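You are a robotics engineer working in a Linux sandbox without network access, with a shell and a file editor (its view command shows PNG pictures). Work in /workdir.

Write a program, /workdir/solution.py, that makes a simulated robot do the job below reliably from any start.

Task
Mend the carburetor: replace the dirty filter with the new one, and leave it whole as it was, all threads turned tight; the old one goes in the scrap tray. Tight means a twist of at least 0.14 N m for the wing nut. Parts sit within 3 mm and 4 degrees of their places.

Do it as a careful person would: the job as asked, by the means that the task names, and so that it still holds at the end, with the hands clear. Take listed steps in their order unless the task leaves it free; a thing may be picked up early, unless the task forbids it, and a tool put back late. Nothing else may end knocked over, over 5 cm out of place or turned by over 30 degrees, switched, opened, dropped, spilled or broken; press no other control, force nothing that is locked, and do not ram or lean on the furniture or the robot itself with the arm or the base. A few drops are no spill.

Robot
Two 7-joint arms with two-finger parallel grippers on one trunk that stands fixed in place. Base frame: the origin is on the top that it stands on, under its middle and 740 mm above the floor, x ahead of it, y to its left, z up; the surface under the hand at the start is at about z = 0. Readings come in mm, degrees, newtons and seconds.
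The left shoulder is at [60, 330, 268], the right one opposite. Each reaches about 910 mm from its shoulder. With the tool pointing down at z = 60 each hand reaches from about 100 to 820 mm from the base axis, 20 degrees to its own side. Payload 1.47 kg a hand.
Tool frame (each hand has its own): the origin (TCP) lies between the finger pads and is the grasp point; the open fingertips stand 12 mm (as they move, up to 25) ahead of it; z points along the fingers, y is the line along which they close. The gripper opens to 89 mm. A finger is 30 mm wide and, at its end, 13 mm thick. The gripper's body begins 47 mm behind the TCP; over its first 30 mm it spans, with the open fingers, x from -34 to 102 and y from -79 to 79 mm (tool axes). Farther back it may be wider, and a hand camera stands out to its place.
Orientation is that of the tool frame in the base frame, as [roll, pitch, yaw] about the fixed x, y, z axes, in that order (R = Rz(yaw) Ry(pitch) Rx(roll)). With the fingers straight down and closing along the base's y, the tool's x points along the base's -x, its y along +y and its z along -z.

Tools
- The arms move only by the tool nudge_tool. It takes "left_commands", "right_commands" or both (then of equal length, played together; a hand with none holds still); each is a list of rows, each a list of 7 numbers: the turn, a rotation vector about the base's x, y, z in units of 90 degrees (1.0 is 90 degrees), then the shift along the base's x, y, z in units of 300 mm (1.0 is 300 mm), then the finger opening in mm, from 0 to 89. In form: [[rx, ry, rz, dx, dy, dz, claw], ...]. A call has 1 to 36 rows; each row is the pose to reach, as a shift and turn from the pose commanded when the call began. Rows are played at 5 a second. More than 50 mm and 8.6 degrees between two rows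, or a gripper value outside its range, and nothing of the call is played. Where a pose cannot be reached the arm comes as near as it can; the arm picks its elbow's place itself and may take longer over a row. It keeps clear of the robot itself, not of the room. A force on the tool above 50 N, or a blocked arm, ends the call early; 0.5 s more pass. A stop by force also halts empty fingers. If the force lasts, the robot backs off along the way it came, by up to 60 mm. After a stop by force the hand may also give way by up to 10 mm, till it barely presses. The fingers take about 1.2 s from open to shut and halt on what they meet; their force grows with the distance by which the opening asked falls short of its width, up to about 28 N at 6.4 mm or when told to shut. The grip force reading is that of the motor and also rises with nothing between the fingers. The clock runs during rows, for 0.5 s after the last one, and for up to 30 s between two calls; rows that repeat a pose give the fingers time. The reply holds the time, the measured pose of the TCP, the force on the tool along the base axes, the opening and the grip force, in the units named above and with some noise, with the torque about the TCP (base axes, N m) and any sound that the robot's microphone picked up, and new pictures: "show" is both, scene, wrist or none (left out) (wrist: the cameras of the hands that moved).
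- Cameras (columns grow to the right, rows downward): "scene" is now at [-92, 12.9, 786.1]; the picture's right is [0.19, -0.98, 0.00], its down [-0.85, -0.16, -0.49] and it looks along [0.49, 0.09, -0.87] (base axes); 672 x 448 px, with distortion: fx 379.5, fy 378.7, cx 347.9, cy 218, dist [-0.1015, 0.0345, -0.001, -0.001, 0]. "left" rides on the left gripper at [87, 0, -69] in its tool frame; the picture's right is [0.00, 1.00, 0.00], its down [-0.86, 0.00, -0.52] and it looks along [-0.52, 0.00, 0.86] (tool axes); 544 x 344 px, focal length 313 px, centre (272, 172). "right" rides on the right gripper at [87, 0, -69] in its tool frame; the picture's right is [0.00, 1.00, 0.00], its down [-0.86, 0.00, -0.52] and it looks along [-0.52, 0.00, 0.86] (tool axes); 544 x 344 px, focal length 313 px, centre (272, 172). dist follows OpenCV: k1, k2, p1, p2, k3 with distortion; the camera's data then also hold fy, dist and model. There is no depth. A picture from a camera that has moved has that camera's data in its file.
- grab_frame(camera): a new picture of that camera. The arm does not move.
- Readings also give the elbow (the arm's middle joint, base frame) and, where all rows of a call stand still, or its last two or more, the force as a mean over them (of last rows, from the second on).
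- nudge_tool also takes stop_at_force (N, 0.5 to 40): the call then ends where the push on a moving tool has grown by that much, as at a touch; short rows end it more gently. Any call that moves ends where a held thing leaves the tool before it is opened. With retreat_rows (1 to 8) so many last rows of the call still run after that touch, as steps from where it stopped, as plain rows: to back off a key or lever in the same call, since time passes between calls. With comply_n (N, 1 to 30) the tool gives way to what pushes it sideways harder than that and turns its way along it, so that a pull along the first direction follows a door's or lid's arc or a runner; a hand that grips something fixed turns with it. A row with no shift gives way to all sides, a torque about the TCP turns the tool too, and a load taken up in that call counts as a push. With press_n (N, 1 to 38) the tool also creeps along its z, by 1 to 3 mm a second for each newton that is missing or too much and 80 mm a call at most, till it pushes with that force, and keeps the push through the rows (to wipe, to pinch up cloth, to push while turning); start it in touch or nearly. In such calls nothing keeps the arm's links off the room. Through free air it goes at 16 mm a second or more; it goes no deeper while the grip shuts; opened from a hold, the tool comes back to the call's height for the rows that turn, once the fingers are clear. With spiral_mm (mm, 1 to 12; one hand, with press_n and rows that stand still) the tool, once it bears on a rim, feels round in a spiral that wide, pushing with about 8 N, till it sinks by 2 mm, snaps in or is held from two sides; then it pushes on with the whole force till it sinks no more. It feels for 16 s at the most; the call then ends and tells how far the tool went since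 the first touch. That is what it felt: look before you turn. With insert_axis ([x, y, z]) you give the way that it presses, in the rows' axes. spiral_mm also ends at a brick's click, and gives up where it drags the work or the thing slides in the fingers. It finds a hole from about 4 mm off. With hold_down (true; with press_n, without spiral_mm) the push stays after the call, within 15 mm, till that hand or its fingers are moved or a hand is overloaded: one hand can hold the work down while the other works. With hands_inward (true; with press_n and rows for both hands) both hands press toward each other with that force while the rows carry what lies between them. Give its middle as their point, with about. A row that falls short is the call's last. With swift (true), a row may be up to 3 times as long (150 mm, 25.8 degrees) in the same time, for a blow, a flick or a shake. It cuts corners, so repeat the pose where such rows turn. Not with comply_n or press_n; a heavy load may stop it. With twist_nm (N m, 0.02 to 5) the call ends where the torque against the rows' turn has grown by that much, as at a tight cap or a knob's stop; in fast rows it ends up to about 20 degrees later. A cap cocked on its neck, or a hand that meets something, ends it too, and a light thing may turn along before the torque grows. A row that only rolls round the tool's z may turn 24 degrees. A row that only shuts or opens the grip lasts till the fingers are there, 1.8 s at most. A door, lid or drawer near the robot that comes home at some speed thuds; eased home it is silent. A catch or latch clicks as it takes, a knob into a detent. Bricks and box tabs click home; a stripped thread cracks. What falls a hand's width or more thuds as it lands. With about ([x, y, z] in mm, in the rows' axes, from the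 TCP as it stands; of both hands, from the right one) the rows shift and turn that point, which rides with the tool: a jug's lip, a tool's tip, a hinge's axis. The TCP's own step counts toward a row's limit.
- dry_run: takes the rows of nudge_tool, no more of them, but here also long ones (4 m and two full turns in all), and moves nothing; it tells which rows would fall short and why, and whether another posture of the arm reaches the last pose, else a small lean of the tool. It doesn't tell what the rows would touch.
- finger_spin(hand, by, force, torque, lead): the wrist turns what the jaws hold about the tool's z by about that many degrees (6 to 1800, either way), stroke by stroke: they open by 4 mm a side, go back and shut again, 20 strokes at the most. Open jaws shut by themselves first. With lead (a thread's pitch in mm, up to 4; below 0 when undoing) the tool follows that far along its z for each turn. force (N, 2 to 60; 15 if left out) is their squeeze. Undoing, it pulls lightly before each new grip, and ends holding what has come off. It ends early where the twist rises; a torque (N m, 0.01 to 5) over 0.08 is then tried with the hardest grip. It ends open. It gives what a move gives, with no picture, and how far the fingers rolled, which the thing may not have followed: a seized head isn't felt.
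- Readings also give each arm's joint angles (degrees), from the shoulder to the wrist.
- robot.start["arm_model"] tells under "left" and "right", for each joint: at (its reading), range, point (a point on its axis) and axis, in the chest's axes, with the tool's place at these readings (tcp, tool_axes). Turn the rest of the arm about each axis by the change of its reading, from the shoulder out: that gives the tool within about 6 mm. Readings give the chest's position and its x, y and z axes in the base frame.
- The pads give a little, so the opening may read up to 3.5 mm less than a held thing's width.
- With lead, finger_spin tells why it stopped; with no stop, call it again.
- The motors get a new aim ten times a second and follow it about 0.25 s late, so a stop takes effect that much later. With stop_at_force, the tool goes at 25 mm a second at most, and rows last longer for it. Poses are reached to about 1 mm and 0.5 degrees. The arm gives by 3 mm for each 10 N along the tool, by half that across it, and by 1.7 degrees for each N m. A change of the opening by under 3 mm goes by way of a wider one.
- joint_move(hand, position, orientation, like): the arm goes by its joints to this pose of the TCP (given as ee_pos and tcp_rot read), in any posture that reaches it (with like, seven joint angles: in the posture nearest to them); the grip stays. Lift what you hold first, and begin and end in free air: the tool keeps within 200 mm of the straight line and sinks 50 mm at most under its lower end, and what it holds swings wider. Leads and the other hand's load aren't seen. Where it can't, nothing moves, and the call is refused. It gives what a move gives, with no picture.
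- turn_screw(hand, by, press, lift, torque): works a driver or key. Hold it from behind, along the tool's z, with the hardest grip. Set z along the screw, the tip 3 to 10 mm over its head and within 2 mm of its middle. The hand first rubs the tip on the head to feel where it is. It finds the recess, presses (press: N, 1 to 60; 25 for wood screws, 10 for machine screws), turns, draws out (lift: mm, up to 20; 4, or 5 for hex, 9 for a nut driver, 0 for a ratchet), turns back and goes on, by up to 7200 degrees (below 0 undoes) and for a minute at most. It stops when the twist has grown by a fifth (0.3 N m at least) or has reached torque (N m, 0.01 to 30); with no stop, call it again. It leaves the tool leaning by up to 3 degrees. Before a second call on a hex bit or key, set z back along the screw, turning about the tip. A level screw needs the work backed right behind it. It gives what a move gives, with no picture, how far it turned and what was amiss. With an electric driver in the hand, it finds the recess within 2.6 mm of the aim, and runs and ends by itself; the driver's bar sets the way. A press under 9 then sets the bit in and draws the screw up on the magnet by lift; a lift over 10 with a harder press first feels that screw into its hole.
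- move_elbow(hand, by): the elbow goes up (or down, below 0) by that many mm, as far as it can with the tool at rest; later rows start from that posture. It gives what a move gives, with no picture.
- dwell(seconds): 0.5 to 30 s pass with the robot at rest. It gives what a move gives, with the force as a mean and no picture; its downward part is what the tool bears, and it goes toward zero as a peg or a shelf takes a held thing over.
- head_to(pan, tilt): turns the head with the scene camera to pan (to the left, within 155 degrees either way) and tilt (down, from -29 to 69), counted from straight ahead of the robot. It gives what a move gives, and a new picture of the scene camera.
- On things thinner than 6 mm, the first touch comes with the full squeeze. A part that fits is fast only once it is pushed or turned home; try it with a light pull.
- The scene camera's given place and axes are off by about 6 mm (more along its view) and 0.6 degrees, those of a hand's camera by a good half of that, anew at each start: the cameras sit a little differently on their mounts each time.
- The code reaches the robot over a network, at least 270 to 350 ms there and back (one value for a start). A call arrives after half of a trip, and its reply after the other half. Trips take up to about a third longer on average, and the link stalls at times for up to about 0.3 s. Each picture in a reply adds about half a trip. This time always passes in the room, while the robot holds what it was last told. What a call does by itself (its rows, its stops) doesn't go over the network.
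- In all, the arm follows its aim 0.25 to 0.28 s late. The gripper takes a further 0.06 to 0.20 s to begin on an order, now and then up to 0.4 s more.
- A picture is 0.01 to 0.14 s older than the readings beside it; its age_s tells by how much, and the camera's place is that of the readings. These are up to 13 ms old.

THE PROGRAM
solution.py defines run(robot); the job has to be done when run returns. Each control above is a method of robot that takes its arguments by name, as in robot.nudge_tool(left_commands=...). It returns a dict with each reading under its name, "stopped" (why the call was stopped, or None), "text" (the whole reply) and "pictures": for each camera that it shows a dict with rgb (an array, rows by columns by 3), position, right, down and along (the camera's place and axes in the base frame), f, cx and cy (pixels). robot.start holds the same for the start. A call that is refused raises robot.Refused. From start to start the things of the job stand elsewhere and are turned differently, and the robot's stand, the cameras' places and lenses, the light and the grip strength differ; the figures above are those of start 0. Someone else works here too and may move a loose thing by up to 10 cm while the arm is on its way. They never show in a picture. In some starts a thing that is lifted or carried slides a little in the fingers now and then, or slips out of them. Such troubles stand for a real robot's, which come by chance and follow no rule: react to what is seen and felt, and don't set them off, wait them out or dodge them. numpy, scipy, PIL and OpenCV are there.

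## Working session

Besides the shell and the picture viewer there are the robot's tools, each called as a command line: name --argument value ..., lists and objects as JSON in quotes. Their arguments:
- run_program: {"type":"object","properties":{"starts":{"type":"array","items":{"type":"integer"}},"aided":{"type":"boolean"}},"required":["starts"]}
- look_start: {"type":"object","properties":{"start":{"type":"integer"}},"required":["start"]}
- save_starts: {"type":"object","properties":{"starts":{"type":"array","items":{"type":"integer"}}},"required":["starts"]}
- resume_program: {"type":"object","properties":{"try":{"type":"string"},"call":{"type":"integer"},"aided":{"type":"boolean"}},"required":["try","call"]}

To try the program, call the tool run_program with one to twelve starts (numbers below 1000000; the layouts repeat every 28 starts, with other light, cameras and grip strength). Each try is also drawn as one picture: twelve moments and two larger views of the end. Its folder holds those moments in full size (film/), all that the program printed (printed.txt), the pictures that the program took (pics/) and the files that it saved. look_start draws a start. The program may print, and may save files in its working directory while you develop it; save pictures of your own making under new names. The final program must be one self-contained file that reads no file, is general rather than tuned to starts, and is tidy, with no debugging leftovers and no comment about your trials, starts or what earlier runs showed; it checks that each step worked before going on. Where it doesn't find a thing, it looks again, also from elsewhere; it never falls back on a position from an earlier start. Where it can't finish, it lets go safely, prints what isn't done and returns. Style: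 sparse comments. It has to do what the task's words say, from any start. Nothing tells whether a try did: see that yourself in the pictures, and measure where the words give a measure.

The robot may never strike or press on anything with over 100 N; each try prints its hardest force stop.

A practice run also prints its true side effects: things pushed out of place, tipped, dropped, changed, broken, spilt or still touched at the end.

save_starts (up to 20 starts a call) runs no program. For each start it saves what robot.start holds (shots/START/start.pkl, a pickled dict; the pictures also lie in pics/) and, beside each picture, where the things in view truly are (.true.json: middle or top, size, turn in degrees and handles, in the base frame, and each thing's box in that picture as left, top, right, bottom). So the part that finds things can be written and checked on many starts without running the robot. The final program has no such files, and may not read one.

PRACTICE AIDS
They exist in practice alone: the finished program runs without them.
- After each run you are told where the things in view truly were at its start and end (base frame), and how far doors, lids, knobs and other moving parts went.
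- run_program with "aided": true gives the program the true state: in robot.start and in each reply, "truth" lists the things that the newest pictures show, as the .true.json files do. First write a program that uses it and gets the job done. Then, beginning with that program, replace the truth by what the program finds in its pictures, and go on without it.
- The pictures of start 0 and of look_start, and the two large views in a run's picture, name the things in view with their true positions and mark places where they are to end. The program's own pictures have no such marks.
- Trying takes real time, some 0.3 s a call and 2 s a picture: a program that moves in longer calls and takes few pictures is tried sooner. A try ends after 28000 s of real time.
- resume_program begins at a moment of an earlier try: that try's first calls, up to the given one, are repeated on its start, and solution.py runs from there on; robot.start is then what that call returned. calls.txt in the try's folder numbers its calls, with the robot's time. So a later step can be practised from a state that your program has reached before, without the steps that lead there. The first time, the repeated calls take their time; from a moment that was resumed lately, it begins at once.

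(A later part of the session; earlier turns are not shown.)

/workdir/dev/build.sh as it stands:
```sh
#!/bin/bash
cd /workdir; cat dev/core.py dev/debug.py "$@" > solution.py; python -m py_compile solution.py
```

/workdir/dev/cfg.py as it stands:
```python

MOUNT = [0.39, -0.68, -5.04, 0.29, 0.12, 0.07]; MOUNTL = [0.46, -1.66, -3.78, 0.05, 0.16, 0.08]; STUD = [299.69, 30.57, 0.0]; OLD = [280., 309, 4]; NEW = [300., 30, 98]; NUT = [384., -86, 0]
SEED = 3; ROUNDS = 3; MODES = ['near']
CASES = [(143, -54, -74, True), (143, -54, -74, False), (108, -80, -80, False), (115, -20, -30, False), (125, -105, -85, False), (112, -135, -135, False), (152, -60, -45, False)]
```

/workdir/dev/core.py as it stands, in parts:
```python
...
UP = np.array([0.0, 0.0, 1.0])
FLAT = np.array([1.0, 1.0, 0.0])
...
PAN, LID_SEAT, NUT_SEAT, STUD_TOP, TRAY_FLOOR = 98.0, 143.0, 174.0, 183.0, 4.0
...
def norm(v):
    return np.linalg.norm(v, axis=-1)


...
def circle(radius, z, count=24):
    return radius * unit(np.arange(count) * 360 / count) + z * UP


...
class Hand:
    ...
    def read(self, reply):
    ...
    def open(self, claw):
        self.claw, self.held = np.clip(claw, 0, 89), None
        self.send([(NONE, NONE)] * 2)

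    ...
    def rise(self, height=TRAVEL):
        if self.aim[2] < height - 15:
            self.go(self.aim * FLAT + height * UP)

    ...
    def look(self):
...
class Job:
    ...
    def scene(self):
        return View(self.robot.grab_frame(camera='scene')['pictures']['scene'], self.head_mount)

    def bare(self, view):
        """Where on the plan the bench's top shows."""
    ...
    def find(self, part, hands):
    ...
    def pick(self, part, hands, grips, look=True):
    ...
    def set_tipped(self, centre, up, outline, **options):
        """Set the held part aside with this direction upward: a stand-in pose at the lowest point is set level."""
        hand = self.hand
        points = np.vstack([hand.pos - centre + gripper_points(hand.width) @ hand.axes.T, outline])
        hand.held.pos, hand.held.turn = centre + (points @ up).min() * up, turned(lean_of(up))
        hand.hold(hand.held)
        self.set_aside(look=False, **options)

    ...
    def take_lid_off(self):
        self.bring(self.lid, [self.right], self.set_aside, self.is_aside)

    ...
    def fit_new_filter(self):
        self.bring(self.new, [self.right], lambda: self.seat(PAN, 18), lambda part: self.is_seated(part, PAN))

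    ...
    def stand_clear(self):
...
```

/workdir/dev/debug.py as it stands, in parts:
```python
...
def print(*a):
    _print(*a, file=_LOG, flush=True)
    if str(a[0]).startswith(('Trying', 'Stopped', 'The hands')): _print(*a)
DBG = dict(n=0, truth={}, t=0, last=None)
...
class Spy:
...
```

```bash
cd /workdir; awk '/Trying again/{n++} n>=1' runs/059_start163/log.txt | grep -v 'pred\|  pic\|  search\|settle' | cut -c1-170 | sed -n 1,95p
```

```text
Trying again: the wing nut slipped out.
  . r nudge 2  [431.6, -120.4, 213.0] a-93 l1 w 43.7 F [0.  0.2 0.1] Mz 0.01 j3 -3 j7 -57 el 74 t 429.5
  . r nudge 3  [431.9, -121.1, 256.7] a-93 l1 w 43.7 F [0.  1.1 0.9] Mz 0.02 j3 -3 j7 -57 el 62 t 430.9
recover  wing nut [ 433.5 -119.8  189.7] yaw -93 tilt 0.9 e0.85 c1.00 s1.00 TRUE [479.0, -114.0, 7.0] yaw -68.0 tilt 90 err [-45.6  -5.9 192.2]
  . r nudge 3  [431.7, -58.0, 257.4] a-90 l1 w 80.3 F [ 1.  -0.5 -0.6] Mz 0.01 j3 1 j7 -54 el 89 t 433.3
  . r nudge 13  [430.0, -111.2, 256.3] a-0 l0 w 80.3 F [-0.5  0.6 -0.5] Mz 0.0 j3 -4 j7 -148 el 67 t 439.5
find  wing nut [ 488.3 -110.5    7.7] yaw -69 tilt 96.0 e0.88 c0.99 s1.00 TRUE [479.0, -114.0, 7.0] yaw -68.0 tilt 90 err [ 0.5  0.  -0.3]
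  . r nudge 21  [474.2, -117.7, 257.9] a-158 l1 w 55.5 F [-0.1  0.1 -0.4] Mz -0.01 j3 1 j7 5 el 100 t 448.5
  . r nudge 7  [476.0, -116.5, 79.6] a-158 l1 w 55.0 F [-0.6 -0.2 -0.1] Mz -0.01 j3 2 j7 5 el 164 t 450.7
track 0.8 wing nut [ 487.4 -110.6    7.7] yaw -67 tilt 96.0 e0.82 c1.00 s1.00 TRUE [479.0, -114.0, 7.0] yaw -68.0 tilt 90 err [-0.2 -0.3 -0.3]
  . r nudge 2  [473.8, -117.4, 65.2] a-157 l1 w 55.7 F [ 0.9  0.5 -0.3] Mz 0.0 j3 -2 j7 2 el 168 t 452.7
  . r nudge 9 {'stop_at_force': 6} [473.8, -117.6, 23.6] a-157 l1 w 55.3 F [ 0.2 -1.   0. ] Mz -0.03 j3 -1 j7 2 el 191 t 455.3
  . r nudge 2  [474.4, -117.9, 24.4] a-157 l1 w 37.4 F [ 0.3 -0.6  1.5] Mz -0.03 j3 -1 j7 2 el 189 t 457.1
  . r nudge 4  [473.8, -116.6, 39.2] a-157 l1 w 37.4 F [-0.1  0.2 -0.1] Mz -0.01 j3 -1 j7 2 el 183 t 458.8
free_spot [ 410. -350.    0.] wing nut [ 488.1 -110.4   14.7] yaw -0 tilt 6.0 e0.82 c1.00 s1.00 TRUE [479.0, -114.0, 21.0] yaw -66.0 tilt 90 err [8.2 3.2 3.1]
  . r nudge 8  [475.8, -117.1, 259.0] a-157 l1 w 37.4 F [-0.8  0.  -0.3] Mz -0.01 j3 -1 j7 3 el 98 t 462.2
  . r nudge 9  [397.5, -354.4, 260.9] a-158 l7 w 26.4 F [ 0.2 -0.3 -0.1] Mz 0.03 j3 -16 j7 -18 el 2 t 464.8
     >> heard: thud
Trying again: the wing nut slipped out.
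  . r nudge 2  [398.3, -354.4, 260.6] a-158 l7 w 48.3 F [ 0.   0.1 -0.1] Mz 0.02 j3 -16 j7 -18 el 3 t 466.4
recover  wing nut [ 409.4 -349.4  234.8] yaw -1 tilt 0.4 e0.82 c1.00 s1.00 TRUE [458.0, -200.0, 6.0] yaw -39.0 tilt 120 err [ -48.6 -149.4  238.3]
  . r nudge 4  [467.7, -333.7, 258.9] a-165 l0 w 80.6 F [-0.2  0.1  0.1] Mz -0.03 j3 -16 j7 -12 el 46 t 468.2
  . r nudge 6  [504.8, -193.1, 256.8] a-165 l0 w 80.6 F [-0.2 -0.7  0.7] Mz 0.02 j3 -6 j7 2 el 103 t 472.5
  . r nudge 13  [467.6, -260.9, 259.2] a-255 l0 w 80.6 F [-0.6  0.1 -0.8] Mz 0.01 j3 -5 j7 86 el 52 t 478.5
find  wing nut [ 452.  -206.8    9.8] yaw 141 tilt 120.4 e0.82 c1.00 s1.00 TRUE [458.0, -200.0, 6.0] yaw -39.0 tilt 120 err [-0.9 -0.4 -1.1]
  . r nudge 17  [464.9, -191.7, 259.5] a-129 l0 w 56.4 F [ 0.3 -0.1  0.3] Mz 0.04 j3 -8 j7 -31 el 68 t 486.4
  . r nudge 7  [464.3, -191.6, 80.1] a-129 l0 w 56.4 F [-0.1  0.4  0.3] Mz 0.03 j3 -7 j7 -33 el 138 t 488.6
track 1.1 wing nut [ 451.5 -207.8    9.8] yaw 141 tilt 120.4 e0.94 c1.00 s1.00 TRUE [458.0, -200.0, 6.0] yaw -39.0 tilt 120 err [-1.4 -1.4 -1.1]
  . r nudge 2  [463.9, -192.4, 65.8] a-129 l0 w 56.4 F [-0.3  0.  -0.1] Mz 0.01 j3 -7 j7 -33 el 145 t 490.5
  . r nudge 10 {'stop_at_force': 6} [463.1, -192.3, 25.5] a-129 l0 w 56.4 F [-0.3  0.7 -0.3] Mz 0.01 j3 -10 j7 -36 el 171 t 493.4
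  . r nudge 2  [463.5, -192.2, 25.6] a-129 l0 w 37.5 F [0.  0.1 0.2] Mz 0.02 j3 -10 j7 -36 el 171 t 495.2
  . r nudge 5  [464.4, -192.3, 39.6] a-129 l0 w 37.5 F [ 0.2  0.1 -0.8] Mz 0.02 j3 -10 j7 -35 el 164 t 497.0
free_spot [ 410. -350.    0.] wing nut [ 449.8 -210.5   17.5] yaw -4 tilt 30.4 e0.94 c1.00 s1.00 TRUE [458.0, -200.0, 20.0] yaw -39.0 tilt 119 err [-5.2 -6.8  5.7]
  . r nudge 8  [465.5, -192.1, 259.5] a-129 l0 w 37.5 F [ 0.4 -0.5  0.2] Mz 0.0 j3 -9 j7 -31 el 68 t 500.8
  . r nudge 9  [412.0, -340.6, 260.4] a-98 l30 w 26.3 F [0.3 0.1 0.2] Mz 0.01 j3 -41 j7 -96 el -23 t 503.6
     >> heard: thud
     >> stopped in row 9 (right hand): the held thing left the tool; the commanded pose is now the measured one
Trying again: the wing nut slipped out.
  . r nudge 2  [412.1, -340.6, 260.3] a-98 l30 w 48.3 F [ 0.1  0.1 -0.1] Mz -0.01 j3 -41 j7 -96 el -23 t 505.2
recover  wing nut [ 410.7 -349.3  229.4] yaw 31 tilt 0.3 e0.94 c1.00 s1.00 TRUE [377.0, -355.0, 6.0] yaw 115.0 tilt 120 err [ 33.7   5.6 232.9]
  . r nudge 6  [425.4, -291.1, 259.8] a-105 l0 w 80.5 F [1.2 0.2 0.2] Mz 0.0 j3 -16 j7 -63 el 8 t 507.5
  . r nudge 13  [439.0, -365.7, 259.5] a-195 l0 w 80.5 F [-0.1  1.   0. ] Mz 0.01 j3 -11 j7 13 el 17 t 513.3
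find  wing nut [ 384.8 -352.5   10.9] yaw -65 tilt 124.5 e0.83 c0.99 s1.00 TRUE [377.0, -355.0, 6.0] yaw 115.0 tilt 120 err [ 0.7 -0.8 -0.5]
  . r nudge 19  [367.6, -360.1, 259.7] a-336 l0 w 56.3 F [ 0.   0.2 -0.4] Mz -0.02 j3 10 j7 144 el -50 t 521.7
  . r nudge 7  [367.9, -361.3, 79.3] a-335 l0 w 56.3 F [-0.9  0.3 -0.4] Mz 0.03 j3 14 j7 145 el 39 t 523.9
track 0.5 wing nut [ 385.3 -352.3   10.9] yaw -65 tilt 124.5 e0.91 c0.97 s1.00 TRUE [377.0, -355.0, 6.0] yaw 115.0 tilt 120 err [ 1.2 -0.6 -0.5]
  . r nudge 2  [367.4, -360.7, 63.4] a-335 l0 w 56.3 F [ 0.4 -0.2 -0.7] Mz 0.0 j3 15 j7 144 el 52 t 525.9
  . r nudge 9 {'stop_at_force': 6} [367.2, -360.8, 26.4] a-335 l0 w 56.3 F [ 0.2 -0.7  0.5] Mz 0.01 j3 16 j7 147 el 94 t 528.6
  . r nudge 2  [367.2, -360.7, 26.4] a-335 l0 w 37.7 F [0.  0.3 0.2] Mz 0.01 j3 16 j7 147 el 94 t 530.4
  . r nudge 5  [367.7, -360.7, 41.7] a-335 l0 w 37.7 F [-0.8 -0.1  0.3] Mz 0.0 j3 15 j7 146 el 77 t 532.2
free_spot [ 390. -445.    0.] wing nut [ 389.5 -350.4   20.2] yaw -4 tilt 34.5 e0.91 c0.97 s1.00 TRUE [378.0, -356.0, 22.0] yaw 115.0 tilt 118 err [6.6 3.3 6. ]
  . r nudge 8  [368.8, -362.2, 260.4] a-335 l0 w 37.7 F [ 0.3 -0.3  0.7] Mz -0.02 j3 10 j7 143 el -50 t 536.0
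  . r nudge 8  [384.2, -449.8, 260.0] a-314 l34 w 37.7 F [ 0.3 -0.2 -0.5] Mz 0.0 j3 17 j7 135 el 74 t 538.5
  . r nudge 6  [383.8, -451.4, 87.1] a-314 l34 w 37.7 F [-1.  -0.7 -0.4] Mz 0.02 j3 16 j7 149 el 144 t 540.5
  . r nudge 11 {'stop_at_force': 5} [385.4, -450.5, 38.3] a-314 l34 w 37.7 F [-0.3 -0.7  0.1] Mz -0.03 j3 14 j7 154 el 181 t 543.5
  . r nudge 13 {'stop_at_force': 4} [385.0, -450.5, 30.4] a-314 l34 w 37.7 F [-0.9  0.9  0.4] Mz -0.03 j3 14 j7 155 el 187 t 546.0
     >> stopped in row 8 (right hand): the force on the tool changed by as much as was asked; the commanded pose now lies on the row's line, as far along as the tool got
lower -1.0 wing nut [ 390.3 -444.8   -0.9] yaw 20 tilt 0.2 e0.91 c0.97 s1.00 TRUE [383.0, -451.0, 8.0] yaw 136.0 tilt 87 err [7.2 6.2 0.6]
  . r nudge 2  [384.9, -450.6, 30.3] a-314 l34 w 60.1 F [-0.2  0.1 -0. ] Mz 0.01 j3 14 j7 155 el 187 t 547.8
  . r nudge 4  [403.6, -432.3, 67.6] a-314 l34 w 60.1 F [-0.2 -0.3 -0.3] Mz 0.03 j3 16 j7 153 el 175 t 549.4
  . r nudge 7  [402.1, -432.2, 259.4] a-314 l34 w 80.1 F [0.3 0.8 0.2] Mz 0.01 j3 16 j7 138 el 87 t 551.9
  . r nudge 6  [348.2, -488.0, 259.4] a-315 l0 w 80.1 F [ 0.2 -0.3  1.2] Mz -0.04 j3 -6 j7 109 el -33 t 553.9
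  . r nudge 13  [430.1, -484.9, 260.3] a-225 l0 w 80.1 F [-0.6 -0.4  0.1] Mz -0.02 j3 -16 j7 26 el 32 t 559.9
find  wing nut [ 389.6 -445.     5.6] yaw -42 tilt 84.1 e0.85 c0.99 s1.00 TRUE [383.0, -452.0, 7.0] yaw 136.0 tilt 90 err [ 0.3 -0.  -0.4]
  . r nudge 12  [374.8, -461.3, 260.2] a-312 l0 w 56.2 F [ 0.7  0.1 -0.3] Mz 0.0 j3 -3 j7 110 el -18 t 566.9
  . r nudge 7  [374.3, -461.0, 79.5] a-312 l0 w 56.2 F [-0.5 -0.5  0.1] Mz 0.0 j3 -3 j7 109 el 65 t 569.1
track 0.5 wing nut [ 390.1 -445.2    5.6] yaw -43 tilt 84.1 e0.81 c0.94 s1.00 TRUE [383.0, -452.0, 7.0] yaw 136.0 tilt 90 err [ 0.7 -0.1 -0.4]
  . r nudge 2  [375.0, -460.3, 65.0] a-313 l0 w 56.2 F [-0.3  0.4 -0.3] Mz -0.03 j3 -3 j7 110 el 78 t 571.1
  . r nudge 9 {'stop_at_force': 6} [375.3, -462.1, 25.3] a-313 l0 w 56.2 F [0.3 0.  0.2] Mz 0.01 j3 -3 j7 109 el 119 t 573.7
  . r nudge 2  [375.4, -462.2, 25.5] a-313 l0 w 37.6 F [-0.   0.1  0.1] Mz -0.03 j3 -3 j7 109 el 119 t 575.5
  . r nudge 4  [375.2, -461.8, 40.8] a-313 l0 w 37.6 F [ 0.3 -1.   0.6] Mz -0.02 j3 -3 j7 110 el 104 t 577.1
free_spot [ 410. -350.    0.] wing nut [ 391.9 -443.5   19.5] yaw -19 tilt 62.0 e0.81 c0.94 s1.00 TRUE [384.0, -452.0, 22.0] yaw 137.0 tilt 90 err [2.3 2.3 2. ]
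  . r nudge 8  [375.7, -460.6, 260.7] a-313 l0 w 37.6 F [-0.3 -0.1  0. ] Mz 0.03 j3 -2 j7 111 el -17 t 581.0
  . r nudge 35  [409.1, -357.5, 260.0] a-103 l62 w 37.6 F [ 0.2  0.2 -0.1] Mz 0.01 j3 -67 j7 -117 el -14 t 588.8
  . r nudge 6  [408.2, -357.9, 86.4] a-104 l62 w 37.6 F [-0.1 -0.2  0.6] Mz -0.02 j3 -113 j7 -135 el 63 t 590.9
  . r nudge 11 {'stop_at_force': 5} [408.7, -357.0, 38.9] a-103 l62 w 37.6 F [0.6 0.3 0.3] Mz -0.01 j3 -122 j7 -137 el 81 t 593.9
  . r nudge 13 {'stop_at_force': 4} [409.1, -357.3, 31.3] a-104 l62 w 37.6 F [-0.2 -0.7  0.7] Mz -0.01 j3 -124 j7 -138 el 87 t 596.2
     >> stopped in row 8 (right hand): the force on the tool changed by as much as was asked; the commanded pose now lies on the row's line, as far along as the tool got
lower -0.6 wing nut [ 410.5 -350.3   -0.6] yaw -151 tilt 0.1 e0.81 c0.94 s1.00 TRUE [411.0, -347.0, 12.0] yaw -14.0 tilt 28 err [-0.5 -3.3 -3.1]
  . r nudge 2  [409.1, -357.3, 31.2] a-103 l62 w 59.4 F [ 0.3 -0.1  0.1] Mz -0.05 j3 -124 j7 -138 el 87 t 598.0
  . r nudge 4  [400.6, -395.5, 52.1] a-103 l62 w 59.4 F [ 0.6 -0.3 -0.2] Mz 0.01 j3 -123 j7 -137 el 70 t 599.6
  . r nudge 7  [400.9, -394.5, 260.3] a-104 l62 w 79.7 F [-1.2 -0.5  0.2] Mz 0.03 j3 -70 j7 -124 el 9 t 602.9
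  . r nudge 9  [425.9, -290.9, 259.9] a-105 l0 w 79.7 F [-0.1 -0.5  0.3] Mz -0.02 j3 -10 j7 -65 el 8 t 606.3
find  wing nut [ 410.3 -353.    -0. ] yaw 165 tilt 0.0 e0.75 c0.99 s1.00 TRUE [410.0, -353.0, 10.0] yaw -14.0 tilt 0 err [ 0.3 -0.  -0.5]
  . r nudge 13  [410.2, -353.2, 260.6] a-195 l0 w 47.8 F [-0.1 -0.2 -1.3] Mz -0.02 j3 -3 j7 12 el -15 t 612.1
  . r nudge 7  [410.4, -354.3, 82.9] a-196 l0 w 47.8 F [-0.6 -0.4  0.7] Mz 0.02 j3 -3 j7 12 el 73 t 614.3
track 0.6 wing nut [ 410.4 -353.6   -0. ] yaw 167 tilt 0.0 e0.82 c1.00 s1.00 TRUE [410.0, -353.0, 10.0] yaw -14.0 tilt 0 err [ 0.4 -0.6 -0.5]
  . r nudge 2  [410.0, -354.3, 68.0] a-194 l0 w 47.8 F [ 0.5  0.  -0.4] Mz 0.0 j3 -4 j7 10 el 88 t 616.3
  . r nudge 10 {'stop_at_force': 6} [410.9, -353.3, 27.5] a-194 l0 w 47.8 F [-0.5 -0.6 -0.5] Mz 0.0 j3 -3 j7 9 el 130 t 619.1
  . r nudge 2  [410.8, -353.3, 27.5] a-194 l0 w 14.0 F [ 0.1  0.1 -0.1] Mz 0.0 j3 -3 j7 9 el 130 t 621.2
  . r nudge 5  [409.9, -353.7, 42.4] a-194 l0 w 14.0 F [-0.3 -0.2  0.1] Mz 0.0 j3 -4 j7 9 el 115 t 623.1
  . r nudge 8  [411.6, -354.4, 259.6] a-194 l0 w 14.0 F [ 0.3 -0.3  0.5] Mz 0.01 j3 -3 j7 10 el -9 t 625.6
  . r nudge 25  [298.2, 29.7, 260.5] a-4 l0 w 14.0 F [-0.9 -0.2  0.8] Mz 0.0 j3 12 j7 -121 el 59 t 631.6
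check_hold  wing nut [299.9  28.8 234.5] yaw -4 tilt 0.2 e0.71 c1.00 s1.00 TRUE [299.0, 30.0, 245.0] yaw 176.0 tilt 0 err [ 0.9 -1.2 -1. ] off [-1.6 -0.8 26. ]
  . r nudge 3  [297.7, 30.5, 216.6] a-4 l0 w 14.0 F [ 0.  -0.6 -0.4] Mz -0.02 j3 13 j7 -121 el 66 t 633.7
```

```bash
cd /workdir; diff dev/core_v5.py dev/core.py | grep '^>' | cut -c3-; python -m pyflakes dev/core.py 2>&1 | head; python - <<'E'
import ast,re,collections
src=open('/workdir/dev/core.py').read()
names=[n.name for n in ast.walk(ast.parse(src)) if isinstance(n,(ast.FunctionDef,ast.ClassDef))]+re.findall(r'^([A-Z_]+)\b',src,re.M)
print([n for n in set(names) if len(re.findall(r'\b'+n+r'\b',src))<2])
E
```

```text
ELBOW_LIMIT = -98.0
def rim_grips(radius, z, lean, width, opening):
    """Grips across a round part's edge. The tool points at its middle, leaning out of its plane by this much."""
    inward = turned([0, lean - 90, 0])
    return [Grip(radius * unit(a) + z * UP, rz(a) @ inward @ rz(side), width, opening, 10 * abs(lean))
            for a in range(0, 360, 15) for side in (-90, 90)]


    def __init__(self, name, edges, tone, face, colour, rings, grips=(), edge_grips=()):
        self.grips, self.edge_grips = grips, edge_grips
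    def depth(self, turns):
        """How far it reaches below its origin."""
        return -(turns[..., 2, :].astype(np.float32) @ self.edges[::3, :3].T).min(-1)
    profile = [(0, 5), (14, 5), (80.5, 0), (86, 0), (86, 5), (83.1, 7.3), (24, 15), (22.5, 28.6), (20.2, 31), (0, 31)]
    return Part('lid', [lathe(profile, (2, 3, 4, 5), 5), lathe(profile, (1, 7, 8), 2.5)], 'any',
                [(SOLID, 86, 9), (SOLID, 55, 13), (SOLID, 23, 31)], grips,
                rim_grips(92, 4, 0, 7, 32) + rim_grips(74, -18, 40, 7, 60) + rim_grips(74, 26, -40, 7, 60))
                circle(69.5, 49.6, 40), colour, [(59, 80, 50)], grips, rim_grips(74, 25, 0, 49.5, 80))
    def __init__(self, picture, mount):
    def hide(self, solids):
        for solid in solids:
            cv2.fillConvexPoly(self.clear, cv2.convexHull(np.stack(self.pixels(solid), -1).astype(np.int32)), 0)
            self.maps = {}
        return self

        at, on_face = self.lens(x, y), self.lens(*flatten(part.face[::1 + skip // 4]))
        self.elbow = reply[self.side + '_elbow']
    @property
    def cruise(self):
        """The height to travel at. A part that hangs by its rim needs more."""
        return TRAVEL + 110 * bool(self.held and abs(self.twist[1, 2]) > 0.7 and self.held.edge_grips)

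        high = self.cruise
        up = [((self.aim * FLAT + high * UP, self.yaw, self.lean), False)] * int(self.aim[2] < high - 15)
        down = [((to, yaw, lean), False)] * int(to[2] < high - 2)
        return up + [((to * FLAT + max(high, to[2]) * UP, yaw, lean), True)] + down
            if gap > 1 or back < min(0, self.elbow[0] - ELBOW_LIMIT - 4) or room < 3:
        return 0.1 * max(0, 50 - back) ** 2 + max(0, 20 - room) ** 2
        self.claw, self.held = np.clip(claw, 0, 89), None
    def look(self):
        return View(picture, self.mount).hide(fingers)
            if gaps.min() > 3 and not crowded and axes[2, 2] < -0.15:
        return (self.bench[row, column] > 0) & (np.min(posts, 0) > 110) & (points[..., 0] > 100)
    def tilted_fits(self, views, part, around, reach, count=200000):
        """The part is tried at any tilt anywhere, and again leaning against the carburetor."""
        way, flip = RNG.uniform(0, 360, count), 180 * (RNG.uniform(0, 1, count) < 0.4 * (part is self.lid))
        anywhere = around * FLAT + RNG.uniform(-reach, reach, (count, 3)) * FLAT
        beside = self.stud + RNG.uniform(80, 140, (count, 1)) * unit(way + RNG.normal(0, 12, count))
        on_top = norm(anywhere - self.stud) < RNG.uniform(40, 130, count)
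        fits = []
        for centres, tilt, floor in (
                (anywhere, 90 * RNG.uniform(0, 1, count) ** 1.5, on_top * RNG.uniform(PAN - 30, STUD_TOP, count)),
                (beside, RNG.uniform(40, 88, count), 0)):
            turns = turned((tilt + flip)[:, None] * unit(way + 90)) @ rz(heading(part.turn[:, 0]))
            centres[:, 2] = floor + part.depth(turns)
            best = np.flatnonzero(self.on_bench(centres))
            best = best[np.argsort(-score(views, part, 8, centres[best], turns[best], 13))[:count // 10]]
            fits += locate(views, part, centres[best], turns[best], freedom(8 * LEVEL, 8 * LEVEL[:2]), 8)
        return [fit for fit in fits if fit.good(0.4, 0.25) and fit.pos[2] > part.depth(fit.turn) - 15]
    def unclutter(self, view, part):
        """The round parts look alike. Hide the others, if they show uncovered where they are known to be."""
        round_parts = self.lid, self.old, self.new
        for other in round_parts * (part in round_parts):
            if other is not part and other.pos is not None:
                fit = locate([view], other, other.pos, other.turn, freedom(3 * LEVEL[:2]))[0]
                if fit.good(0.7, 0):
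                    view.hide([fit.pos + np.vstack([circle(89, -8), circle(other.radius + 4, other.rings[0][2] + 2)])])
        return view

        return sorted(fits, key=lambda fit: -fit.score * fit.edges)
                fits = self.search([self.unclutter(view, part)], part, self.stud, 450)
                yield from [fit.pos for fit in fits if fit.good(0.45) and self.on_bench(fit.pos)][:2]
        across = PLAN[self.bench > 0][:, 1]
        across = np.linspace(across.min() + 180, across.max() - 180, 7)     # furniture may stand beside the bench
        places = np.array([(self.stud[0] + x, y, 0) for x in (-90, 40, 170) for y in across])
        for i in np.argsort(np.concatenate([norm(places - last * FLAT) + 150 * again for again in range(3)])):
            yield places[i % len(places)]
        looked = {}
            part.pos, yaws, views = None, looked.setdefault(tuple(guess), []), []
                views.insert(0, self.unclutter(view, part))
                    yaws.append(self.hand.yaw)
                    views = []
                guess = fit.pos
        view = self.unclutter(self.hand.look().hide(hidden), part)
        fit = locate([view], part, grid(part.pos, 40, 3), part.turn, free, 2)[0]
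    def pick(self, part, hands, grips, look=True):
                raise Slipped(f'the {part.name} is out of reach')
            if not look or self.track(part) < 4:
        hand.travel(pos * FLAT + hand.cruise * UP, axes)
    def lower(self, goal, yaw, force=4, firm=True):
            if not hand.touch(pos - 10 * UP, force, 1.5) and firm:
    def set_aside(self, look=True, force=4, **options):
        if self.lower(spot, self.carry(spot, 55, look=look, **options), force, firm=look) > 12 and look:
    def set_tipped(self, centre, up, outline, **options):
        """Set the held part aside with this direction upward: a stand-in pose at the lowest point is set level."""
        hand = self.hand
        points = np.vstack([hand.pos - centre + gripper_points(hand.width) @ hand.axes.T, outline])
        hand.held.pos, hand.held.turn = centre + (points @ up).min() * up, turned(lean_of(up))
        hand.hold(hand.held)
        self.set_aside(look=False, **options)

    def lay_flat(self, part):
        """A round part that leans or lies upside down is taken by its rim and tipped till it settles flat."""
        self.pick(part, [self.right], part.edge_grips, look=part.tilt > 135)
        hand = self.hand
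        _, y, z = hand.axes.T
        up = turned(62 * np.cross(y, z) * np.sign(hand.twist[1, 2])) @ -z
        self.set_tipped(hand.pos + part.radius * z, up, NONE, force=10)

        tilted, in_reach = part.tilt > 20, self.best_grip(part, hands, part.grips)
        if part is self.nut and (tilted or not in_reach):
        if tilted and not in_reach:
            self.lay_flat(part)
            return False
        tips = spot * FLAT + (max(nut.pos[2] - nut.depth(nut.turn), 0) + 1.5 + 15 * abs(axes[2, 0])) * UP
        self.set_tipped(nut.pos, turned(angle * unit(along + 90)) @ UP, nut.edges[:, :3] @ nut.turn.T,
                        rolls=np.r_[-125:-69:5, 70:126:5] if angle > 55 else range(-165, 166, 5))
python3.13: No module named pyflakes
['run']
```

```bash
cd /workdir; cat > dev/x_wheel.py <<'E'

ATTEMPTS = 8
def run(robot):
    r = Spy(robot); job = Job(r); h = job.right
    job.right.mount = np.array(MOUNT); job.left.mount = np.array(MOUNTL); job.stud = np.array(STUD)
    job.lid.pos = job.stud + LID_SEAT * UP; job.old.pos = np.array(OLD); job.new.pos = np.array(NEW); job.tray.pos = job.stud + [-20, 280, 0]
    job.nut.pos = np.array(NUT); job.bare(job.scene())
    part = job.new; grips = part.grips
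    try:
        job.take_lid_off()
        for k in range(3):
            part.grips = grips
            job.find(part, [h]); job.pick(part, [h], [g for g in grips if g.cost == 0]); h.rise(370)
            out = (h.pos - part.pos) * FLAT; out /= norm(out)
            up = math.cos(math.radians(80)) * UP + math.sin(math.radians(80)) * out
            job.set_tipped(part.pos + 25 * UP, up, part.edges[:, :3] - 25 * UP + np.zeros(3) if False else np.vstack([circle(80, -25), circle(80, 25)]))
            h.rise(); robot.dwell(seconds=2); h.look()
            _print('#### SET', DBG['truth'].get('new filter')); print('#### SET')
            if k == 1: part.grips = grips[:0] + [g for g in grips if g.cost == 0]
            job.fit_new_filter()
            _print('#### OK', DBG['last']['t']); print('#### OK')
    except (Stuck, Slipped) as e: print('Stopped', e)
    job.stand_clear()
E
bash dev/build.sh dev/cfg.py dev/x_wheel.py
```

```text
(no output)
```

resume_program --try "033_start100" --call 199 --aided true

```text
start 100: the program ran to its end; ended at 2013 s after 315 calls; force stops 0; side effects: air new on the floor; picture: runs/060_start100/film.png
truly, at the start (base frame, mm): new filter middle [368.0, -196.0, 25.0], turned -109.0 degrees; air cleaner top middle [300.0, 30.0, 159.0], turned 90.0 degrees; wing nut middle [300.0, 30.0, 184.0], turned 90.0 degrees; dirty filter middle [300.0, 30.0, 123.0], turned 90.0 degrees; air scrap top [280.0, 310.0, 4.0], turned 90.0 degrees
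truly, at the end (base frame, mm): air cleaner top middle [402.0, -246.0, 16.0], turned 89.0 degrees; wing nut middle [384.0, -86.0, 10.0], turned -94.0 degrees; dirty filter middle [280.0, 310.0, 29.0], turned -2.0 degrees; air scrap top [280.0, 310.0, 4.0], turned 90.0 degrees
#### SET {'name': 'new filter', 'centre': [383.0, -514.0, 180.0], 'size': [158.0, 158.0, 50.0], 'yaw': -41.0, 'tilt': 83, 'foot_top_z': [65.0, 294.0]}
Trying again: fell short.
Trying again: fell short.
Stopped the new filter is not to be found
```

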